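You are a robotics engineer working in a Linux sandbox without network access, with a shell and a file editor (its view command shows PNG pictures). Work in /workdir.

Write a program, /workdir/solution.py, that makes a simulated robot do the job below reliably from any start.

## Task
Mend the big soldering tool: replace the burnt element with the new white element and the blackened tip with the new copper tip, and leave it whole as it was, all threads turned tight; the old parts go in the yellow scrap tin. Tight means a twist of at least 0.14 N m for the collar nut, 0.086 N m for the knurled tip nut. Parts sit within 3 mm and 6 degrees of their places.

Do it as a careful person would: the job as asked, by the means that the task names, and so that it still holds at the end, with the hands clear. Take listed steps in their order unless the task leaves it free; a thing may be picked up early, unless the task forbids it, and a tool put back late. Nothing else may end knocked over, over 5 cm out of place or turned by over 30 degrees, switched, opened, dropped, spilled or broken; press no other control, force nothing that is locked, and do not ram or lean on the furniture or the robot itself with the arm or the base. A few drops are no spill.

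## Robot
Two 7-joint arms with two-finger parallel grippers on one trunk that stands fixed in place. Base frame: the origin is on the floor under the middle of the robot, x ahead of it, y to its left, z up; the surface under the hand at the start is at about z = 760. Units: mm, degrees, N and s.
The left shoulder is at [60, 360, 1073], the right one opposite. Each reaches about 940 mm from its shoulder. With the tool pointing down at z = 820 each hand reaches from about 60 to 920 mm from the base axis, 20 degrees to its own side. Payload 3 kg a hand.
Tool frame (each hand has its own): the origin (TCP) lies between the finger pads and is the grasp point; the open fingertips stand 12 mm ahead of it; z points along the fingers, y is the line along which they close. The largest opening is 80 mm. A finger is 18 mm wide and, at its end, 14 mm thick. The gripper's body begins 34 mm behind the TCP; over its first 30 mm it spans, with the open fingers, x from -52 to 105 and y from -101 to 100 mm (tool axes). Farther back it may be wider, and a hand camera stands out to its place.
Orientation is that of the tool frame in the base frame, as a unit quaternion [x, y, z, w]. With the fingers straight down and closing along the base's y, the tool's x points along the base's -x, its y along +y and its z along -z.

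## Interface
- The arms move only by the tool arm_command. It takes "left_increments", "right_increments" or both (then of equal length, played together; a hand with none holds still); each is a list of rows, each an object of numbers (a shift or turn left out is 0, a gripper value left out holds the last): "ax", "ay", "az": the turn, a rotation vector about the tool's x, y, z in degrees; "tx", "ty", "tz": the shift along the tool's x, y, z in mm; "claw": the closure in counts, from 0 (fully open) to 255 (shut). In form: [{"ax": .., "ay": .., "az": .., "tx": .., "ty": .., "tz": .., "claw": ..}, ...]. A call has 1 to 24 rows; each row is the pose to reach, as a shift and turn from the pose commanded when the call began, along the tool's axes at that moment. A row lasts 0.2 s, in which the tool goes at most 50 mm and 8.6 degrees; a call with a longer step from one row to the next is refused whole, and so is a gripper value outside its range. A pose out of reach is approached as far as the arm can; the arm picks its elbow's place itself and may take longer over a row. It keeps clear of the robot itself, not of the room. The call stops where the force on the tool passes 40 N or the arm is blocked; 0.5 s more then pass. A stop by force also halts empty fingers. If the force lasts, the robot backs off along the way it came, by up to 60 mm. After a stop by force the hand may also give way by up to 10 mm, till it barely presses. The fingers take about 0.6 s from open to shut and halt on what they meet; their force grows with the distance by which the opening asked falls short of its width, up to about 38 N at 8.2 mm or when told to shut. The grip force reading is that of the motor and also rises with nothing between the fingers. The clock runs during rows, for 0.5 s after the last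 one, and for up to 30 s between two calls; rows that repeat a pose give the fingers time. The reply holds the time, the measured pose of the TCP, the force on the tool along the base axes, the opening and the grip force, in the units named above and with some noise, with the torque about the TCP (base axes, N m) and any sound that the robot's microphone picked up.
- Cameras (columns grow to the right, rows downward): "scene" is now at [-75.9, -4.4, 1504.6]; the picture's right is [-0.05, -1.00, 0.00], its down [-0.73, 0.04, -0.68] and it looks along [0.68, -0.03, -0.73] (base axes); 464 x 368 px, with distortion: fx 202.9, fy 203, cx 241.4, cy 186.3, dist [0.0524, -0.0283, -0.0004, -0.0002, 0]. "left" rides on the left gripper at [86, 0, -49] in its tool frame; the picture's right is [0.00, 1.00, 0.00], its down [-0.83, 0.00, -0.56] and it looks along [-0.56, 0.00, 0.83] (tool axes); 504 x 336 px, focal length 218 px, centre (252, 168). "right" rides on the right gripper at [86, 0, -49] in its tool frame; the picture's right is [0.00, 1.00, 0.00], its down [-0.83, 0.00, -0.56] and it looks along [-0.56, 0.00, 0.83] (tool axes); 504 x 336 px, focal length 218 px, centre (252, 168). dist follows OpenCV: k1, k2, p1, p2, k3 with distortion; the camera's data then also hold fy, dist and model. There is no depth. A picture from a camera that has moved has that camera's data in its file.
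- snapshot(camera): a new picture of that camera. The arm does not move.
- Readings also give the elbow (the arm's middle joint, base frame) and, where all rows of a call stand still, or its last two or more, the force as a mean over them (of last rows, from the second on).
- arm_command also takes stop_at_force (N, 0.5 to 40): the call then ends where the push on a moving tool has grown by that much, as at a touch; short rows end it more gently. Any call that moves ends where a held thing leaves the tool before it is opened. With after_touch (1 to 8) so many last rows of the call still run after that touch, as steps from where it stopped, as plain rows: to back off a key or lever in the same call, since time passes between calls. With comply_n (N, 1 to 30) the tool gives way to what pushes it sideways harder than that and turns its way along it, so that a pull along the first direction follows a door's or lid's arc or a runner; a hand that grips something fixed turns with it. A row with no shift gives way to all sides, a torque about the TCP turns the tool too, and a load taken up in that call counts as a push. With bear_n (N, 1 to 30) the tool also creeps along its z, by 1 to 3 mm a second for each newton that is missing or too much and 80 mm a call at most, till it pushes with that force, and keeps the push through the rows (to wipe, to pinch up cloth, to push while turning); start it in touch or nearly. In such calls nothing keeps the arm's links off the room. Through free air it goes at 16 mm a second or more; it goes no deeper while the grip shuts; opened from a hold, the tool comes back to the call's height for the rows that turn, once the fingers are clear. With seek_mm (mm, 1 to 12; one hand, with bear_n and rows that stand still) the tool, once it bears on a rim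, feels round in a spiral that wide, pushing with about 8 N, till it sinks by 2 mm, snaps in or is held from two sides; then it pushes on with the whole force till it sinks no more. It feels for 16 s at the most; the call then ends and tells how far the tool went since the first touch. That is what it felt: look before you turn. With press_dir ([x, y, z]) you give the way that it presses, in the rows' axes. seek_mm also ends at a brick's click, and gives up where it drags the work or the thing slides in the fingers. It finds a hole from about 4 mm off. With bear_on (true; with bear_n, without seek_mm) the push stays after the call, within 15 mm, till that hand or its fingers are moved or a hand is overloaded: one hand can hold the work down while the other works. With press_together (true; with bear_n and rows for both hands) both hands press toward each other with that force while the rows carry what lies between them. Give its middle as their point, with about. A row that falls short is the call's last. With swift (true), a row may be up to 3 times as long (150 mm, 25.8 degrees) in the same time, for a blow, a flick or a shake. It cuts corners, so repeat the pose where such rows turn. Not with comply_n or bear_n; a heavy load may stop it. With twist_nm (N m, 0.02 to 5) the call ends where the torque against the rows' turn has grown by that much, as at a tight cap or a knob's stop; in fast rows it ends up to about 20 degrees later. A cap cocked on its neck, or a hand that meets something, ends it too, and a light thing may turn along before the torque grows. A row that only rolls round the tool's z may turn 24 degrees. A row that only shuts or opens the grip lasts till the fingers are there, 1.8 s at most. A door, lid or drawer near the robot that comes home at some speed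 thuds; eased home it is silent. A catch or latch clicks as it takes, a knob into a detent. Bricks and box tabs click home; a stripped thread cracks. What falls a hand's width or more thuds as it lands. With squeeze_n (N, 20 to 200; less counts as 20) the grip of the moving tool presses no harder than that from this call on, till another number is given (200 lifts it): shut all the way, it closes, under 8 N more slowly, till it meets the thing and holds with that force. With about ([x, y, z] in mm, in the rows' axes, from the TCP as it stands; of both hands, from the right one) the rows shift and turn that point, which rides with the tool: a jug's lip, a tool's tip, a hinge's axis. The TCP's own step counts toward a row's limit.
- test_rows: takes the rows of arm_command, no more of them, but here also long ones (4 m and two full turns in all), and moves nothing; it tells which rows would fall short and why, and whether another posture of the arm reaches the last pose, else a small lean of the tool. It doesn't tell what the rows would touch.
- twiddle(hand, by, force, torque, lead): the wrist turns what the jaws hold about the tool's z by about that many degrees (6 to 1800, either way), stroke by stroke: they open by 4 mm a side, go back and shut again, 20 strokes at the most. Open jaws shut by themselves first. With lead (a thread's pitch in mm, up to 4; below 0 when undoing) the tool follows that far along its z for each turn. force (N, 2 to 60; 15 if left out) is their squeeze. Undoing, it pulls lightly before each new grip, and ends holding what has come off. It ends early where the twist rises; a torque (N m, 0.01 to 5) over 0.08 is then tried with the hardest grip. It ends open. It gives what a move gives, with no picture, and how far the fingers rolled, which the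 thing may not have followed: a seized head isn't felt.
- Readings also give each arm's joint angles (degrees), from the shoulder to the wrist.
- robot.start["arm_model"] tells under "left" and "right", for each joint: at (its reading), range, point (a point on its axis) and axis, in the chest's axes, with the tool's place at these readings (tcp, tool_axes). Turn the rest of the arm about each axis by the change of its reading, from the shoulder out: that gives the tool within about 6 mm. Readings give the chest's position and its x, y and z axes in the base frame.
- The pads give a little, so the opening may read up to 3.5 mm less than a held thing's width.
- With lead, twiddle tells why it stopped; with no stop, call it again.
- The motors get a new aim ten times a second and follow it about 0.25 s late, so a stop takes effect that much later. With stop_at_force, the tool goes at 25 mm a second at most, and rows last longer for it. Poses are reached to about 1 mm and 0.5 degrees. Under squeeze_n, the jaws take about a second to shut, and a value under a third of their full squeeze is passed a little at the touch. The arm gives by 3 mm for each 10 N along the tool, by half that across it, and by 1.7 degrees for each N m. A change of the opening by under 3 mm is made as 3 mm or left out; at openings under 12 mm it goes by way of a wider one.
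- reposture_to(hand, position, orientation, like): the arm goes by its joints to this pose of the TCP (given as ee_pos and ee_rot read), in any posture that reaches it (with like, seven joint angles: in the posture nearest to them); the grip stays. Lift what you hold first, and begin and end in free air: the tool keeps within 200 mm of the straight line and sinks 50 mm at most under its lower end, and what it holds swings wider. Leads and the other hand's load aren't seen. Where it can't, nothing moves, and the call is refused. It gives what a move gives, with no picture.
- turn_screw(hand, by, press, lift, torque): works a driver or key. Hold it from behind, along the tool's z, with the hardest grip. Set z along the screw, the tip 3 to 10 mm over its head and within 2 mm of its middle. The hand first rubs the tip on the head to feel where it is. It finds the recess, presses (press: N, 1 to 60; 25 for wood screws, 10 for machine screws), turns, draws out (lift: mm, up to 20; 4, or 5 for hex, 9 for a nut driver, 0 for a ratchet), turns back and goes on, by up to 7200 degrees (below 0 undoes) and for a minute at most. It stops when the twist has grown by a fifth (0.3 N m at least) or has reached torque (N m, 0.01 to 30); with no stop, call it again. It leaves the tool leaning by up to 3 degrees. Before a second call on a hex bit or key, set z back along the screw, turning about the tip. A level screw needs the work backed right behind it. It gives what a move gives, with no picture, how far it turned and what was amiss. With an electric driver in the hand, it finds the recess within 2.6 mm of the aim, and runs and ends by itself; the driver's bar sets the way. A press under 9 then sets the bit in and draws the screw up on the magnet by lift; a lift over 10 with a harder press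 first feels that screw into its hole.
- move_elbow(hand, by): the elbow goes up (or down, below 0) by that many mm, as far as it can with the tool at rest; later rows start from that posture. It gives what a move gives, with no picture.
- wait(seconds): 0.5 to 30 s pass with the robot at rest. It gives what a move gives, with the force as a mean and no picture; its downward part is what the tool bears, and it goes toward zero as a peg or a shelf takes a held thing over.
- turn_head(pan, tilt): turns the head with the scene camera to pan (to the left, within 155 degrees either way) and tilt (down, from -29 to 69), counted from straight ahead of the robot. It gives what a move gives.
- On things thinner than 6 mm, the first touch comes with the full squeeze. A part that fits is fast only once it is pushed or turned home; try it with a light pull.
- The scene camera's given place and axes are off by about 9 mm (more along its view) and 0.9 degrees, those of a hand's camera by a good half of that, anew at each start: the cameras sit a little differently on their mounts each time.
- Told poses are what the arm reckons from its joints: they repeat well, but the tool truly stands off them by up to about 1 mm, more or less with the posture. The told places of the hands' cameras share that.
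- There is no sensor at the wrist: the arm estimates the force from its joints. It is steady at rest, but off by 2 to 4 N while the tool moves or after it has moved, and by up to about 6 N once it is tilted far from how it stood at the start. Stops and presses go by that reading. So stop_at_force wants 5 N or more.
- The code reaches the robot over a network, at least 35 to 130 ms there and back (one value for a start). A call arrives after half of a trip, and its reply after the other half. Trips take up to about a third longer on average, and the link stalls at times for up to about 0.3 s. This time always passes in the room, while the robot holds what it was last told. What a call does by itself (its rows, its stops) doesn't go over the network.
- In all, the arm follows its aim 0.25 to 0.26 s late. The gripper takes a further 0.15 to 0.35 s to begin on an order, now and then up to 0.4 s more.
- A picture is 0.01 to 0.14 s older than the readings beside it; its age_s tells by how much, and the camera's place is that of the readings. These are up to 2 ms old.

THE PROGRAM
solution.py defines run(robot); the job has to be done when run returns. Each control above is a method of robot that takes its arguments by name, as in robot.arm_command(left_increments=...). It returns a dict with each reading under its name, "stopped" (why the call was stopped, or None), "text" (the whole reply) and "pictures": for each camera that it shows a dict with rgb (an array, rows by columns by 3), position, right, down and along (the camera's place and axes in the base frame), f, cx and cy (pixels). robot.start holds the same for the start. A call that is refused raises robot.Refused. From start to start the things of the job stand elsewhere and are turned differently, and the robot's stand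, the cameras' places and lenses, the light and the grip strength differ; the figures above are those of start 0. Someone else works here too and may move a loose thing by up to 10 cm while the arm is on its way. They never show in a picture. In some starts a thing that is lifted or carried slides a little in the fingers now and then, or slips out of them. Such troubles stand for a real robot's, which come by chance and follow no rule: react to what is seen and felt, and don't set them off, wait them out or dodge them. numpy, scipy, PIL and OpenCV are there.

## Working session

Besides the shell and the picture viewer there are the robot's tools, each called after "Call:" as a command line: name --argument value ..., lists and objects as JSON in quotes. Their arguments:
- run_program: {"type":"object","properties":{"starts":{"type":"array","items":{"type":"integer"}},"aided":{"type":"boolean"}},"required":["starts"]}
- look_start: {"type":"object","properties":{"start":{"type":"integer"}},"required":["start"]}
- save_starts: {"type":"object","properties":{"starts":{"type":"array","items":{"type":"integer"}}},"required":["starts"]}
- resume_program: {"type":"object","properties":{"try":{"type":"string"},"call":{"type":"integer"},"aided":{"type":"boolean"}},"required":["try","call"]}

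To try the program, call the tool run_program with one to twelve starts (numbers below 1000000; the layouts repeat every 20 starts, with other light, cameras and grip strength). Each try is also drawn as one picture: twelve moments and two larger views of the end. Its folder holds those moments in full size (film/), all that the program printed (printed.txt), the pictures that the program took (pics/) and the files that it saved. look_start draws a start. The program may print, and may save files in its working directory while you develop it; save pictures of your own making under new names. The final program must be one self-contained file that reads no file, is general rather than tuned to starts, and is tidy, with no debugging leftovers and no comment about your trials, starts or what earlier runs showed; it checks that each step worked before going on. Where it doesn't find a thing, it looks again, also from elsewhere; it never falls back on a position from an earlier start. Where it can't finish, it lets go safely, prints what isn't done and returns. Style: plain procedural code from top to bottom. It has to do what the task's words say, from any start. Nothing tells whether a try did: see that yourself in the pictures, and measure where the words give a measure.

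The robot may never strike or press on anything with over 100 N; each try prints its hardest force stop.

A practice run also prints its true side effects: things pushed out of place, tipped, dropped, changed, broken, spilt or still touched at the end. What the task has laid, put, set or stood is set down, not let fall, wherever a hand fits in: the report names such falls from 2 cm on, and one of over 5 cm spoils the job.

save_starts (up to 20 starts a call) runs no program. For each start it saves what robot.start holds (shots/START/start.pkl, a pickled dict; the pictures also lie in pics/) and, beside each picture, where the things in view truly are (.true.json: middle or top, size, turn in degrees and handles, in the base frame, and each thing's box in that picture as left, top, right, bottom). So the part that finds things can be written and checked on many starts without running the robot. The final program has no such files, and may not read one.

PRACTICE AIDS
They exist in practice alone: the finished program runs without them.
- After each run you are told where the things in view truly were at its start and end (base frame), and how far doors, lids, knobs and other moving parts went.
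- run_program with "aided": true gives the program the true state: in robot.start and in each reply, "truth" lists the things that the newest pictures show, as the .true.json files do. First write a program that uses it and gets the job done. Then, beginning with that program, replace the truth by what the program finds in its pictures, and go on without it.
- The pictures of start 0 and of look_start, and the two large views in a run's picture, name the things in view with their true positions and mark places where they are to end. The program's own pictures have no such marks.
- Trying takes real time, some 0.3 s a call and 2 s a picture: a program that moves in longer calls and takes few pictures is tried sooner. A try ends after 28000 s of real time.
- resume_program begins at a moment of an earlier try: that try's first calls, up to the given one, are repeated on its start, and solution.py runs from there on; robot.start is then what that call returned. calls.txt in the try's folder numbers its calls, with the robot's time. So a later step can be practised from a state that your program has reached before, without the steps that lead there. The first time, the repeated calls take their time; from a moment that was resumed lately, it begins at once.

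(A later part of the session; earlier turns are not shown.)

Call:
run_program --starts '[40,43,44,45,46,47,48,52]' --aided true

```text
start 40: the program ran to its end; ended at 479 s after 309 calls; force stops 0; side effects: bi spacer is still touched; picture: runs/025_start40/film.png
truly, at the start (base frame, mm): steel barrel middle [566.0, -142.0, 907.0], turned -135.0 degrees; vented heat shield middle [566.0, -142.0, 894.0], turned -135.0 degrees; copper tip middle [686.0, -64.0, 790.0], turned 45.0 degrees; tip sleeve middle [566.0, -142.0, 949.0], turned -135.0 degrees; white element middle [658.0, -92.0, 793.0], turned 45.0 degrees; collar nut middle [566.0, -142.0, 867.0], turned -135.0 degrees; knurled tip nut middle [566.0, -142.0, 936.0], turned -135.0 degrees; blackened tip middle [566.0, -142.0, 951.0], turned -135.0 degrees; scrap top [534.0, -53.0, 764.0], turned 58.0 degrees; dispenser cold tap lever middle [902.0, -89.0, 1021.0], turned to -0.0 degrees (shut 0.0, open 25.0); dispenser hot tap lever middle [980.0, -12.0, 1021.0], turned to -0.0 degrees (shut 0.0, open 25.0); yellow scrap tin middle [534.0, -53.0, 771.0], turned 58.0 degrees
truly, at the end (base frame, mm): ceramic spacer middle [456.0, -133.0, 1006.0], turned -129.0 degrees; steel barrel middle [498.0, -273.0, 791.0], turned -124.0 degrees; vented heat shield middle [498.0, -273.0, 778.0], turned -125.0 degrees; copper tip middle [686.0, -64.0, 790.0], turned 45.0 degrees; tip sleeve middle [470.0, -203.0, 769.0], turned -120.0 degrees; white element middle [658.0, -92.0, 793.0], turned 45.0 degrees; collar nut middle [498.0, -273.0, 776.0], turned 119.0 degrees; knurled tip nut middle [431.0, -193.0, 768.0], turned 39.0 degrees; burnt element middle [565.0, -142.0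, 884.0], turned -129.0 degrees; blackened tip middle [538.0, -44.0, 769.0], turned -28.0 degrees; scrap top [534.0, -53.0, 764.0], turned 58.0 degrees; yellow scrap tin middle [534.0, -53.0, 771.0], turned 58.0 degrees; soldering tool leaflet middle [691.0, -305.0, 888.0], turned -135.0 degrees; dispenser cold tap lever middle [902.0, -89.0, 1021.0], turned to -0.0 degrees (shut 0.0, open 25.0)
truly, parts that move: dispenser cold tap lever turns from 0 (shut) to 25 (open) degrees: -0 at the start, -0 to -0 on the way, -0 at the end; dispenser hot tap lever turns from 0 (shut) to 25 (open) degrees: -0 at the start, -0 to -0 on the way, -0 at the end
The hand could not be cleared: there is no room for the hand at the spacer
Stopped because there is no room for the hand at the spacer. Not done: take off the spacer; scrap the burnt element; fit the white element; put back the spacer; put back barrel, shield and collar; tighten the collar nut; fit the copper tip; put back the sleeve; put back the tip nut; tighten the tip nut.

start 43: the program ran to its end; ended at 1096 s after 724 calls; force stops 0; side effects: none; picture: runs/025_start43/film.png
truly, at the start (base frame, mm): steel barrel middle [636.0, -141.0, 907.0], turned -135.0 degrees; vented heat shield middle [636.0, -141.0, 894.0], turned -135.0 degrees; copper tip middle [757.0, -64.0, 790.0], turned 45.0 degrees; tip sleeve middle [636.0, -141.0, 949.0], turned -135.0 degrees; white element middle [728.0, -92.0, 793.0], turned 45.0 degrees; collar nut middle [636.0, -141.0, 867.0], turned -135.0 degrees; knurled tip nut middle [636.0, -141.0, 936.0], turned -135.0 degrees; blackened tip middle [636.0, -141.0, 951.0], turned -135.0 degrees; scrap top [701.0, 20.0, 764.0], turned -135.0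 degrees; soldering tool leaflet middle [761.0, -305.0, 888.0], turned -135.0 degrees
truly, at the end (base frame, mm): steel barrel middle [637.0, -141.0, 907.0], turned -108.0 degrees; vented heat shield middle [636.0, -141.0, 894.0], turned -86.0 degrees; copper tip middle [637.0, -141.0, 951.0], turned 54.0 degrees; tip sleeve middle [637.0, -141.0, 949.0], turned -117.0 degrees; white element middle [637.0, -141.0, 883.0], turned -93.0 degrees; collar nut middle [636.0, -141.0, 867.0], turned -115.0 degrees; knurled tip nut middle [637.0, -141.0, 936.0], turned 39.0 degrees; burnt element middle [718.0, 8.0, 770.0], turned 167.0 degrees; blackened tip middle [710.0, 31.0, 769.0], turned -34.0 degrees; scrap top [701.0, 20.0, 764.0], turned -135.0 degrees; soldering tool leaflet middle [761.0, -305.0, 888.0], turned -135.0 degrees; dispenser cold tap lever middle [973.0, -89.0, 1021.0], turned to -0.0 degrees (shut 0.0, open 25.0); yellow scrap tin middle [701.0, 20.0, 771.0], turned -135.0 degrees; dispenser hot tap lever middle [1051.0, -11.0, 1021.0], turned to -0.0 degrees (shut 0.0, open 25.0)
truly, parts that move: dispenser cold tap lever turns from 0 (shut) to 25 (open) degrees: -0 at the start, -0 to -0 on the way, -0 at the end; dispenser hot tap lever turns from 0 (shut) to 25 (open) degrees: -0 at the start, -0 to -0 on the way, -0 at the end
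The soldering tool is mended and the old parts are in the scrap tin.

start 44: the program ran to its end; ended at 1104 s after 725 calls; force stops 0; side effects: none; picture: runs/025_start44/film.png
truly, at the start (base frame, mm): steel barrel middle [601.0, -106.0, 907.0], turned -135.0 degrees; vented heat shield middle [601.0, -106.0, 894.0], turned -135.0 degrees; copper tip middle [721.0, -28.0, 790.0], turned 45.0 degrees; tip sleeve middle [601.0, -106.0, 949.0], turned -135.0 degrees; white element middle [693.0, -57.0, 793.0], turned 45.0 degrees; collar nut middle [601.0, -106.0, 867.0], turned -135.0 degrees; knurled tip nut middle [601.0, -106.0, 936.0], turned -135.0 degrees; blackened tip middle [601.0, -106.0, 951.0], turned -135.0 degrees; scrap top [660.0, 35.0, 764.0], turned 151.0 degrees; soldering tool leaflet middle [726.0, -269.0, 888.0], turned -135.0 degrees; yellow scrap tin middle [660.0, 35.0, 771.0], turned 151.0 degrees
truly, at the end (base frame, mm): steel barrel middle [601.0, -105.0, 907.0], turned -94.0 degrees; vented heat shield middle [601.0, -106.0, 894.0], turned -92.0 degrees; copper tip middle [602.0, -106.0, 951.0], turned 52.0 degrees; tip sleeve middle [601.0, -105.0, 949.0], turned 29.0 degrees; white element middle [601.0, -106.0, 883.0], turned -86.0 degrees; collar nut middle [601.0, -106.0, 867.0], turned -109.0 degrees; knurled tip nut middle [601.0, -105.0, 936.0], turned 43.0 degrees; burnt element middle [639.0, 39.0, 770.0], turned 62.0 degrees; blackened tip middle [656.0, 51.0, 769.0], turned -115.0 degrees; scrap top [660.0, 35.0, 764.0], turned 151.0 degrees; soldering tool leaflet middle [726.0, -269.0, 888.0], turned -135.0 degrees; dispenser cold tap lever middle [938.0, -54.0, 1021.0], turned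 to -0.0 degrees (shut 0.0, open 25.0); yellow scrap tin middle [660.0, 35.0, 771.0], turned 151.0 degrees; dispenser hot tap lever middle [1015.0, 24.0, 1021.0], turned to -0.0 degrees (shut 0.0, open 25.0)
truly, parts that move: dispenser cold tap lever turns from 0 (shut) to 25 (open) degrees: -0 at the start, -0 to -0 on the way, -0 at the end; dispenser hot tap lever turns from 0 (shut) to 25 (open) degrees: -0 at the start, -0 to -0 on the way, -0 at the end
The soldering tool is mended and the old parts are in the scrap tin.

start 45: the program ran to its end; ended at 552 s after 385 calls; force stops 0; side effects: none; picture: runs/025_start45/film.png
truly, at the start (base frame, mm): steel barrel middle [530.0, -35.0, 907.0], turned -135.0 degrees; vented heat shield middle [530.0, -35.0, 894.0], turned -135.0 degrees; copper tip middle [651.0, 42.0, 790.0], turned 45.0 degrees; tip sleeve middle [530.0, -35.0, 949.0], turned -135.0 degrees; white element middle [622.0, 14.0, 793.0], turned 45.0 degrees; collar nut middle [530.0, -35.0, 867.0], turned -135.0 degrees; knurled tip nut middle [530.0, -35.0, 936.0], turned -135.0 degrees; blackened tip middle [530.0, -35.0, 951.0], turned -135.0 degrees; scrap top [523.0, 73.0, 764.0], turned -174.0 degrees; soldering tool leaflet middle [655.0, -199.0, 888.0], turned -135.0 degrees; dispenser cold tap lever middle [867.0, 17.0, 1021.0], turned to -0.0 degrees (shut 0.0, open 25.0)
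truly, at the end (base frame, mm): ceramic spacer middle [421.0, -24.0, 768.0], turned -127.0 degrees; steel barrel middle [464.0, -166.0, 791.0], turned -123.0 degrees; vented heat shield middle [463.0, -166.0, 778.0], turned -123.0 degrees; copper tip middle [651.0, 42.0, 790.0], turned 45.0 degrees; tip sleeve middle [436.0, -95.0, 769.0], turned -121.0 degrees; white element middle [622.0, 14.0, 793.0], turned 27.0 degrees; collar nut middle [463.0, -166.0, 776.0], turned 109.0 degrees; knurled tip nut middle [397.0, -84.0, 768.0], turned 51.0 degrees; burnt element middle [525.0, 100.0, 770.0], turned -92.0 degrees; blackened tip middle [512.0, 77.0, 769.0], turned 65.0 degrees; scrap top [523.0, 73.0, 764.0], turned -174.0 degrees; dispenser cold tap lever middle [867.0, 17.0, 1021.0], turned to -0.0 degrees (shut 0.0, open 25.0); soldering tool leaflet middle [655.0, -199.0, 888.0], turned -135.0 degrees; yellow scrap tin middle [523.0, 73.0, 771.0], turned -174.0 degrees; dispenser hot tap lever middle [945.0, 95.0, 1021.0], turned to -0.0 degrees (shut 0.0, open 25.0); white water dispenser middle [989.0, -27.0, 1056.0], turned 45.0 degrees
truly, parts that move: dispenser cold tap lever turns from 0 (shut) to 25 (open) degrees: -0 at the start, -0 to -0 on the way, -0 at the end; dispenser hot tap lever turns from 0 (shut) to 25 (open) degrees: -0 at the start, -0 to -0 on the way, -0 at the end
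Stopped because a move was stopped: stopped in row 1 (right hand): the held thing left the tool; the commanded pose is now the measured one. Not done: fit the white element; put back the spacer; put back barrel, shield and collar; tighten the collar nut; fit the copper tip; put back the sleeve; put back the tip nut; tighten the tip nut.

start 46: the program ran to its end; ended at 1153 s after 765 calls; force stops 0; side effects: none; picture: runs/025_start46/film.png
truly, at the start (base frame, mm): steel barrel middle [495.0, -71.0, 907.0], turned -135.0 degrees; vented heat shield middle [495.0, -71.0, 894.0], turned -135.0 degrees; copper tip middle [615.0, 7.0, 790.0], turned 45.0 degrees; tip sleeve middle [495.0, -71.0, 949.0], turned -135.0 degrees; white element middle [587.0, -21.0, 793.0], turned 45.0 degrees; collar nut middle [495.0, -71.0, 867.0], turned -135.0 degrees; knurled tip nut middle [495.0, -71.0, 936.0], turned -135.0 degrees; blackened tip middle [495.0, -71.0, 951.0], turned -135.0 degrees; scrap top [523.0, 60.0, 764.0], turned -14.0 degrees; dispenser cold tap lever middle [832.0, -18.0, 1021.0], turned to -0.0 degrees (shut 0.0, open 25.0); soldering tool leaflet middle [612.0, -230.0, 888.0], turned -136.0 degrees; dispenser hot tap lever middle [909.0, 59.0, 1021.0], turned to -0.0 degrees (shut 0.0, open 25.0); yellow scrap tin middle [523.0, 60.0, 771.0], turned -14.0 degrees
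truly, at the end (base frame, mm): steel barrel middle [495.0, -70.0, 907.0], turned -111.0 degrees; vented heat shield middle [495.0, -71.0, 894.0], turned -98.0 degrees; copper tip middle [495.0, -70.0, 951.0], turned 53.0 degrees; tip sleeve middle [495.0, -70.0, 949.0], turned -110.0 degrees; white element middle [495.0, -70.0, 883.0], turned -50.0 degrees; collar nut middle [495.0, -71.0, 867.0], turned -118.0 degrees; knurled tip nut middle [495.0, -70.0, 936.0], turned 52.0 degrees; burnt element middle [499.0, 48.0, 770.0], turned -119.0 degrees; blackened tip middle [515.0, 76.0, 769.0], turned 45.0 degrees; scrap top [522.0, 60.0, 764.0], turned -14.0 degrees; soldering tool leaflet middle [612.0, -230.0, 888.0], turned -136.0 degrees; dispenser cold tap lever middle [832.0, -18.0, 1021.0], turned to -0.0 degrees (shut 0.0, open 25.0); yellow scrap tin middle [522.0, 60.0, 771.0], turned -14.0 degrees; dispenser hot tap lever middle [909.0, 59.0, 1021.0], turned to -0.0 degrees (shut 0.0, open 25.0)
truly, parts that move: dispenser cold tap lever turns from 0 (shut) to 25 (open) degrees: -0 at the start, -0 to -0 on the way, -0 at the end; dispenser hot tap lever turns from 0 (shut) to 25 (open) degrees: -0 at the start, -0 to -0 on the way, -0 at the end
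The soldering tool is mended and the old parts are in the scrap tin.

start 47: the program ran to its end; ended at 505 s after 328 calls; force stops 0; side effects: none; picture: runs/025_start47/film.png
truly, at the start (base frame, mm): steel barrel middle [566.0, -142.0, 907.0], turned -135.0 degrees; vented heat shield middle [566.0, -142.0, 894.0], turned -135.0 degrees; copper tip middle [686.0, -64.0, 790.0], turned 45.0 degrees; tip sleeve middle [566.0, -142.0, 949.0], turned -135.0 degrees; white element middle [658.0, -92.0, 793.0], turned 45.0 degrees; collar nut middle [566.0, -142.0, 867.0], turned -135.0 degrees; knurled tip nut middle [566.0, -142.0, 936.0], turned -135.0 degrees; blackened tip middle [566.0, -142.0, 951.0], turned -135.0 degrees; scrap top [631.0, 20.0, 764.0], turned -135.0 degrees; soldering tool leaflet middle [691.0, -305.0, 888.0], turned -135.0 degrees; yellow scrap tin middle [631.0, 20.0, 771.0], turned -135.0 degrees; black plant pot middle [976.0, -484.0, 1055.0], turned 50.0 degrees; black plant pot middle [976.0, -484.0, 1035.0], turned 50.0 degrees; black plant pot middle [976.0, -484.0, 1025.0], turned 110.0 degrees; black plant pot middle [976.0, -484.0, 1015.0], turned 80.0 degrees; black plant pot middle [976.0, -484.0, 1006.0], turned 50.0 degrees
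truly, at the end (base frame, mm): ceramic spacer middle [456.0, -132.0, 768.0], turned -122.0 degrees; steel barrel middle [497.0, -272.0, 791.0], turned -114.0 degrees; vented heat shield middle [497.0, -272.0, 778.0], turned -113.0 degrees; copper tip middle [686.0, -64.0, 790.0], turned 45.0 degrees; tip sleeve middle [470.0, -202.0, 769.0], turned -121.0 degrees; white element middle [658.0, -92.0, 793.0], turned 45.0 degrees; collar nut middle [497.0, -272.0, 776.0], turned 113.0 degrees; knurled tip nut middle [431.0, -192.0, 768.0], turned 41.0 degrees; burnt element middle [662.0, 21.0, 770.0], turned 149.0 degrees; blackened tip middle [631.0, 37.0, 769.0], turned 120.0 degrees; scrap top [631.0, 20.0, 764.0], turned -135.0 degrees; yellow scrap tin middle [631.0, 20.0, 771.0], turned -135.0 degrees; dispenser cold tap lever middle [902.0, -89.0, 1021.0], turned to -0.0 degrees (shut 0.0, open 25.0); soldering tool leaflet middle [691.0, -305.0, 888.0], turned -135.0 degrees; dispenser hot tap lever middle [980.0, -12.0, 1021.0], turned to -0.0 degrees (shut 0.0, open 25.0); white water dispenser middle [1024.0, -133.0, 1056.0], turned 45.0 degrees
truly, parts that move: dispenser cold tap lever turns from 0 (shut) to 25 (open) degrees: -0 at the start, -0 to -0 on the way, -0 at the end; dispenser hot tap lever turns from 0 (shut) to 25 (open) degrees: -0 at the start, -0 to -0 on the way, -0 at the end
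The hand could not be cleared: a move was stopped: out of reach
Stopped because a move was stopped: out of reach. Not done: scrap the burnt element; fit the white element; put back the spacer; put back barrel, shield and collar; tighten the collar nut; fit the copper tip; put back the sleeve; put back the tip nut; tighten the tip nut.

start 48: the program ran to its end; ended at 1078 s after 722 calls; force stops 0; side effects: none; picture: runs/025_start48/film.png
truly, at the start (base frame, mm): steel barrel middle [450.0, -150.0, 907.0], turned -90.0 degrees; vented heat shield middle [450.0, -150.0, 894.0], turned -90.0 degrees; copper tip middle [480.0, -10.0, 790.0], turned 90.0 degrees; tip sleeve middle [450.0, -150.0, 949.0], turned -90.0 degrees; white element middle [480.0, -50.0, 793.0], turned 90.0 degrees; collar nut middle [450.0, -150.0, 867.0], turned -90.0 degrees; knurled tip nut middle [450.0, -150.0, 936.0], turned -90.0 degrees; blackened tip middle [450.0, -150.0, 951.0], turned -90.0 degrees; scrap top [421.0, 60.0, 764.0], turned 89.0 degrees; dispenser cold tap lever middle [651.0, 125.0, 1021.0], turned to -0.0 degrees (shut 0.0, open 25.0); dispenser hot tap lever middle [651.0, 235.0, 1021.0], turned to -0.0 degrees (shut 0.0, open 25.0); white water dispenser middle [768.0, 180.0, 1056.0], turned 90.0 degrees; soldering tool leaflet middle [654.0, -177.0, 888.0], turned -90.0 degrees
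truly, at the end (base frame, mm): steel barrel middle [450.0, -150.0, 907.0], turned -65.0 degrees; vented heat shield middle [450.0, -149.0, 894.0], turned -54.0 degrees; copper tip middle [450.0, -150.0, 951.0], turned 103.0 degrees; tip sleeve middle [450.0, -149.0, 949.0], turned -66.0 degrees; white element middle [450.0, -150.0, 883.0], turned -133.0 degrees; collar nut middle [450.0, -150.0, 867.0], turned -84.0 degrees; knurled tip nut middle [450.0, -150.0, 936.0], turned 83.0 degrees; burnt element middle [415.0, 76.0, 770.0], turned -1.0 degrees; blackened tip middle [427.0, 67.0, 769.0], turned -3.0 degrees; scrap top [421.0, 60.0, 764.0], turned 89.0 degrees; soldering tool leaflet middle [654.0, -177.0, 888.0], turned -90.0 degrees; dispenser hot tap lever middle [651.0, 235.0, 1021.0], turned to -0.0 degrees (shut 0.0, open 25.0); dispenser cold tap lever middle [651.0, 125.0, 1021.0], turned to -0.0 degrees (shut 0.0, open 25.0); yellow scrap tin middle [421.0, 60.0, 771.0], turned 89.0 degrees
truly, parts that move: dispenser cold tap lever turns from 0 (shut) to 25 (open) degrees: -0 at the start, -0 to -0 on the way, -0 at the end; dispenser hot tap lever turns from 0 (shut) to 25 (open) degrees: -0 at the start, -0 to -0 on the way, -0 at the end
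The soldering tool is mended and the old parts are in the scrap tin.

start 52: the program ran to its end; ended at 1131 s after 713 calls; force stops 0; side effects: none; picture: runs/025_start52/film.png
truly, at the start (base frame, mm): steel barrel middle [450.0, -50.0, 907.0], turned -90.0 degrees; vented heat shield middle [450.0, -50.0, 894.0], turned -90.0 degrees; copper tip middle [480.0, 90.0, 790.0], turned 90.0 degrees; tip sleeve middle [450.0, -50.0, 949.0], turned -90.0 degrees; white element middle [480.0, 50.0, 793.0], turned 90.0 degrees; collar nut middle [450.0, -50.0, 867.0], turned -90.0 degrees; knurled tip nut middle [450.0, -50.0, 936.0], turned -90.0 degrees; blackened tip middle [450.0, -50.0, 951.0], turned -90.0 degrees; scrap top [395.0, 65.0, 764.0], turned 102.0 degrees; dispenser cold tap lever middle [651.0, 225.0, 1021.0], turned to -0.0 degrees (shut 0.0, open 25.0); dispenser hot tap lever middle [651.0, 335.0, 1021.0], turned to -0.0 degrees (shut 0.0, open 25.0); white water dispenser middle [768.0, 280.0, 1056.0], turned 90.0 degrees; soldering tool leaflet middle [654.0, -77.0, 888.0], turned -90.0 degrees; yellow scrap tin middle [395.0, 65.0, 771.0], turned 102.0 degrees
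truly, at the end (base frame, mm): steel barrel middle [451.0, -49.0, 907.0], turned -55.0 degrees; vented heat shield middle [450.0, -50.0, 894.0], turned -41.0 degrees; copper tip middle [451.0, -50.0, 951.0], turned 113.0 degrees; tip sleeve middle [451.0, -50.0, 949.0], turned -49.0 degrees; white element middle [450.0, -50.0, 883.0], turned -39.0 degrees; collar nut middle [450.0, -50.0, 867.0], turned -15.0 degrees; knurled tip nut middle [451.0, -49.0, 936.0], turned 92.0 degrees; burnt element middle [365.0, 74.0, 770.0], turned -161.0 degrees; blackened tip middle [404.0, 89.0, 770.0], turned -129.0 degrees; scrap top [395.0, 65.0, 764.0], turned 102.0 degrees; dispenser hot tap lever middle [651.0, 335.0, 1021.0], turned to -0.0 degrees (shut 0.0, open 25.0); soldering tool leaflet middle [654.0, -77.0, 888.0], turned -90.0 degrees; dispenser cold tap lever middle [651.0, 225.0, 1021.0], turned to -0.0 degrees (shut 0.0, open 25.0); yellow scrap tin middle [395.0, 65.0, 771.0], turned 102.0 degrees; white water dispenser middle [768.0, 280.0, 1056.0], turned 90.0 degrees
truly, parts that move: dispenser cold tap lever turns from 0 (shut) to 25 (open) degrees: -0 at the start, -0 to -0 on the way, -0 at the end; dispenser hot tap lever turns from 0 (shut) to 25 (open) degrees: -0 at the start, -0 to -0 on the way, -0 at the end
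The soldering tool is mended and the old parts are in the scrap tin.
```

```bash
cd /workdir
echo == 45; awk '/STEP fit the white/,0' runs/025_start45/log.txt | cut -c1-200 | tail -32; echo == 47; tail -16 runs/025_start47/log.txt | cut -c1-200; echo == 40; tail -6 runs/025_start40/log.txt | cut -c1-200; grep -h "SURVEY" runs/025_start40/log.txt; grep -c "CAUGHT" runs/025*/log.txt | tr '\n' ' '; grep -h "CAUGHT\|again\|DROPPED\|MISSED\|SEARCH" runs/025*/log.txt | grep '^  #' | cut -c1-150
```

```text
== 45
  # STEP fit the white element
363 rise<find_again<take p 523.7,76.4,1020.6 y154 t0 e 1.1,0.1,0.5 er 0.1,0.2,-0.1 F -1.4,-0.4,-1.4 M 0.06,-0.14,-0.04 w 30.4 g 0.3
364 rise<find_again<take p 523.8,76.4,1020.5 y154 t0 e 1.2,0.1,0.4 er 0.1,0.2,-0.1 F -1.2,-0.5,-1.4 M 0.06,-0.13,-0.05 w 30.4 g 0.0
365 find_again<take<transfer p 624.1,13.9,1019.5 y155 t0 e 1.3,-0.3,-0.6 er 0.5,0.3,-0.5 F -1.4,-2.2,-0.2 M 0.24,-0.25,-0.02 w 24.5 g 0.1
366 look<find_again<take p 623.3,14.3,871.3 y155 t0 e 0.5,0.1,-0.8 er 0.1,0.3,-0.5 F -0.1,-0.5,-0.7 M 0,-0.19,-0.15 w 24.5 g 0.2
367 snap right look<find_again<take
  # HIGH new element [-1.6  1.3 -1.6] 0.41 872.1150365173943 155.0629782034763 65.06297820347629
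368 find_again<take<transfer p 623,14.5,871.8 y65 t0 e 0.2,0.3,-0.3 er 0.3,0.2,-0.5 F 0.1,-0.4,-0.9 M 0.04,-0.08,-0.08 w 24.5 g 0.0
369 look<find_again<take p 621.6,15.9,862.1 y65 t0 e 0.4,0.4,-0.3 er 0.3,0.2,-0.2 F -1,0.1,-1.5 M -0.26,-0.12,-0.01 w 24.5 g 0.0
370 snap right look<find_again<take
  # CLOSE new element [622.8  14.9 761.5] [0.  0.7 1.1] 0.39 true [-0.8 -0.9 -1.5] yaw 45 tilt 0
371 settle<take<transfer p 623.7,15.3,838 y65 t0 e 0.9,0.4,-0.5 er 0.3,0,-0.2 F -2.6,-1.2,-0.6 M 0.11,-0.43,-0.04 w 24.5 g 0.1
372 settle<take<transfer p 622.4,14.5,838.4 y65 t0 e -0.4,-0.4,-0.1 er 0.3,0.2,-0.2 F -0.9,-0.1,-1.1 M 0.06,-0.18,-0.06 w 24.5 g 0.1
373 settle<take<transfer p 623.4,14.8,838.6 y65 t0 e 0.6,-0.1,0.1 er -0.2,0.1,0.3 F -2.3,-0.5,-0.5 M -0.06,-0.35,-0.05 w 24.5 g 0.1
374 settle<take<transfer p 622.4,15,838.3 y65 t0 e -0.4,0.1,-0.2 er -0.2,-0.3,-0.1 F -2.7,-0.7,-1.4 M 0.05,-0.43,0.12 w 24.5 g 0.1
375 take<transfer<run p 622,15,816.5 y65 t0 e -0.8,0.1,-0 er -0.2,-0.3,-0.1 F 0.7,-0.4,-1.1 M 0.11,0.11,0.03 w 24.5 g 0.1 stop_at_force=8
376 jaws<take<transfer p 622.1,14.8,816.6 y65 t0 e -0.7,-0.1,0.1 er -0.2,-0.3,-0.1 F 0.7,-0.4,-1.2 M 0.12,0.1,0.04 w 8.4 g 21.8
  # HELD new element grip [-0.5 -0.  55.1] true-est [1.2 0.1 1.5] tilt 0
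377 take<transfer<run p 622.2,15.5,822.3 y65 t0 e -0.6,0.6,-0.2 er -0.2,-0.3,-0.1 F -0.9,0.1,-1 M -0.14,-0.15,-0.02 w 8.4 g 22.4 stop_at_force=38
      T white:622,15,766-832/45/0
378 take<transfer<run p 622.1,15.3,856.4 y65 t0 e -0.7,0.4,-0.1 er -0.2,-0.3,-0.1 F -1.7,-0.7,-1.4 M 0.02,-0.15,-0.09 w 1.4 g 0.1 stop_at_force=38
      T white:622,14,770-837/22/0
  # DROPPED new element [622.1  15.3 856.4] true [ -0.1  -1.3 -86.4] yaw 22 tilt 0
379 rise<transfer<run p 621.8,15.7,861.8 y65 t-0 e 0,0,0 er 0,0,0 F -1.3,-1.2,-0.8 M 0.11,-0.13,-0.01 w 0.0 g 15.7
     | stopped in row 1 (right hand): the held thing left the tool; the commanded pose is now the measured one
      T white:623,13,760-827/27/3
  # GIVEUP a move was stopped: stopped in row 1 (right hand): the held thing left the tool; the commanded pose is now the measured one
380 jaws<release<let_go p 621.9,15.1,861.2 y65 t-0 e 0.1,-0.6,-0.6 er 0,0,-0.1 F -0.5,-1.6,-0.5 M 0.12,-0.11,0.03 w 16.1 g 0.0
      T white:622,14,760-826/27/0
381 rise<let_go<run p 622.1,15.3,1020.1 y65 t-0 e 0.3,-0.4,-0 er -0,0.2,-0.1 F -0.4,-0.9,-1.9 M 0.05,-0.12,0.05 w 16.1 g 0.0
382 rise<let_go<run p 621.9,15.5,1019.9 y65 t0 e 0.1,-0.2,-0.2 er -0.1,0.2,-0.1 F -0.9,-1.1,-1.2 M 0.05,-0.21,0.06 w 16.1 g 0.1
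== 47
  # TIN2 [0. 0. 0.] 44 0.53 44 -30
319 scrap<transfer<run p 633.7,20.8,824.6 y44 t-30 e 1.2,-0.4,0.8 er 0.2,-0.5,-0.3 F 1.2,2,-0.8 M -0.21,-0.03,0.3 w 8.3 g 36.2 stop_at_force=6
      T burnt:626,14,772-839/-76/30
320 scrap<transfer<run p 633.3,20.8,815.1 y44 t-30 e 0.8,-0.4,0 er 0.2,-0.4,-0.4 F 0.4,2.1,0.8 M -0.12,-0.01,0.29 w 8.3 g 36.5 stop_at_force=5
     | stopped in row 13 (right hand): the force on the tool changed by as much as was asked; the commanded pose now 
      T burnt:625,13,762-829/-76/30
321 snap right scrap<transfer<run
  # TIN3 [ 0.8 -0.4  3.3] (array([630.7,  19.5, 760.3]), 44, 0.3799860179424286) [630.7  19.5 760.3]
322 jaws<scrap<transfer p 633.2,20.8,815.1 y44 t-30 e 0.7,-0.4,0 er 0.2,-0.4,-0.4 F 0.4,2,0.4 M -0.13,-0.02,0.3 w 30.2 g 0.1
      T burnt:662,21,758-782/149/94 blackened:631,37,757-782/120/96
323 scrap<transfer<run p 637.8,26.5,852.1 y44 t-30 e -1.9,-1.7,-10.3 er 0.2,-0.5,-0.3 F 0,2,-1.3 M -0.22,-0.05,0.1 w 30.2 g 0.0
     | right hand out of reach, approached as far as the arm can: row 2 (row 2: the arm is stretched; short by 11.0 m
  # GIVEUP a move was stopped: out of reach
324 jaws<release<let_go p 638,26.3,852 y44 t-30 e 0.2,-0.2,-0.1 er -0,0,0 F 0.5,0.6,-0.6 M -0.09,0,0.1 w 46.4 g 0.0
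325 rise<let_go<run p 635.8,25.7,919.5 y44 t-30 e -2,-0.8,-100.8 er 0.1,-0.3,0.5 F -0.1,1.4,-1.4 M -0.24,-0.05,0.17 w 46.4 g 0.1
     | right hand out of reach, approached as far as the arm can: row 3 (row 3: the arm is stretched; short by 34.0 m
== 40
304 rise<let_go<run p 456.3,-132.7,1022.6 y-10 t0 e 0.8,-0.9,0.9 er 0,0.3,0.2 F 0.1,-0.5,0.4 M 0,-0.03,0.14 w 28.4 g 34.1
305 park<let_go<run p 456.3,-132.7,1022.7 y-10 t0 e 0.8,-0.9,1 er 0,0.3,0.2 F 0.1,-0.6,0.3 M 0,-0.03,0.14 w 28.4 g 34.4
306 look<check_hold<park p 456.3,-132.7,1022.7 y-10 t0 e 0.8,-0.9,1 er 0,0.3,0.2 F 0.2,-0.7,0.3 M 0.02,-0.02,0.13 w 28.4 g 34.5
307 snap right look<check_hold<park
  # HOLD spacer [ 0.7 -0.6 -0.5] 0.48
  # HELD spacer look [ 0.   0.  24.1] true-est [ 0.1 -0.3  0.6] tilt 1
  # SURVEY [-1.6 -1.4  4.2 -0.3 -0.7  0.5] table 761.7 axis [ 565.1 -142.3  850.9] 0.36 nut 928.2192434404334 ahead -44.9 leaflet 106.1 184 {'new tip': array([681.1, -66.3, 761.7]), 'new element': array([657.1, -93.4, 761.5])} 0.32 [533.1 -54.3 761.7] 0.79 692
runs/025_start40/log.txt:0 runs/025_start43/log.txt:2 runs/025_start44/log.txt:2 runs/025_start45/log.txt:0 runs/025_start46/log.txt:2 runs/025_start47/log.txt:0 runs/025_start48/log.txt:1 runs/025_start52/log.txt:2   # CAUGHT barrel 7.1
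  # HELD barrel again -0.3 [-0.4  0.  57.9] true-est [ 2.1  0.6 -0. ] tilt 1
  # CAUGHT tip nut 11.2
  # HELD tip nut again -0.7 [ 0.6 -0.  20.9] true-est [ 1.7  0.2 -0.4] tilt 0
  # CAUGHT spacer 12.2
  # HELD spacer again 0.0 [ 0.1  0.  22.9] true-est [-0.6  0.7 -1. ] tilt 0
  # CAUGHT tip nut 11.9
  # HELD tip nut again 0.1 [-0.2 -0.  21.1] true-est [ 0.7  0.7 -0.9] tilt 1
  # DROPPED new element [622.1  15.3 856.4] true [ -0.1  -1.3 -86.4] yaw 22 tilt 0
  # CAUGHT spacer 11.9
  # HELD spacer again 11.3 [-0.4 -0.  23.8] true-est [ 0.2 -0.8 -0.6] tilt 1
  # CAUGHT spacer 11.3
  # HELD spacer again -1.0 [-0.4 -0.  23.8] true-est [ 0.5 -0.8 -0.9] tilt 0
  # CAUGHT tip nut 12.1
  # HELD tip nut again -0.0 [ 0.4 -0.  20.2] true-est [-0.7 -0.3 -0.1] tilt 0
  # CAUGHT new element 3.0
  # HELD new element again 3.0 [ 0.2  0.  55.2] true-est [0.8 1.  1.8] tilt 3
  # CAUGHT new element 3.0
  # HELD new element again 2.8 [ 0.2  0.  55.2] true-est [-0.8  0.3  1.6] tilt 1
```

```bash
cd /workdir; cat dev/build.sh; wc -l src/*.py; ls runs | tail -20
```

```text
#!/bin/bash
cd /workdir
if [ "$1" = final ]; then cat src/[a-y]_*.py | grep -v '#DBG' > solution.py; else cat src/[a-y]_*.py src/z_debug.py > solution.py; fi
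python3 -m py_compile solution.py && rm -rf __pycache__ && wc -l solution.py
  165 src/a_motion.py
  188 src/b_vision.py
   78 src/c_find.py
  614 src/d_job.py
   44 src/z_debug.py
 1089 total
021_start7
022_start0
022_start1
022_start13
022_start2
022_start26
022_start3
022_start39
022_start8
023_start3
024_start21
024_start22
025_start40
025_start43
025_start44
025_start45
025_start46
025_start47
025_start48
025_start52
```

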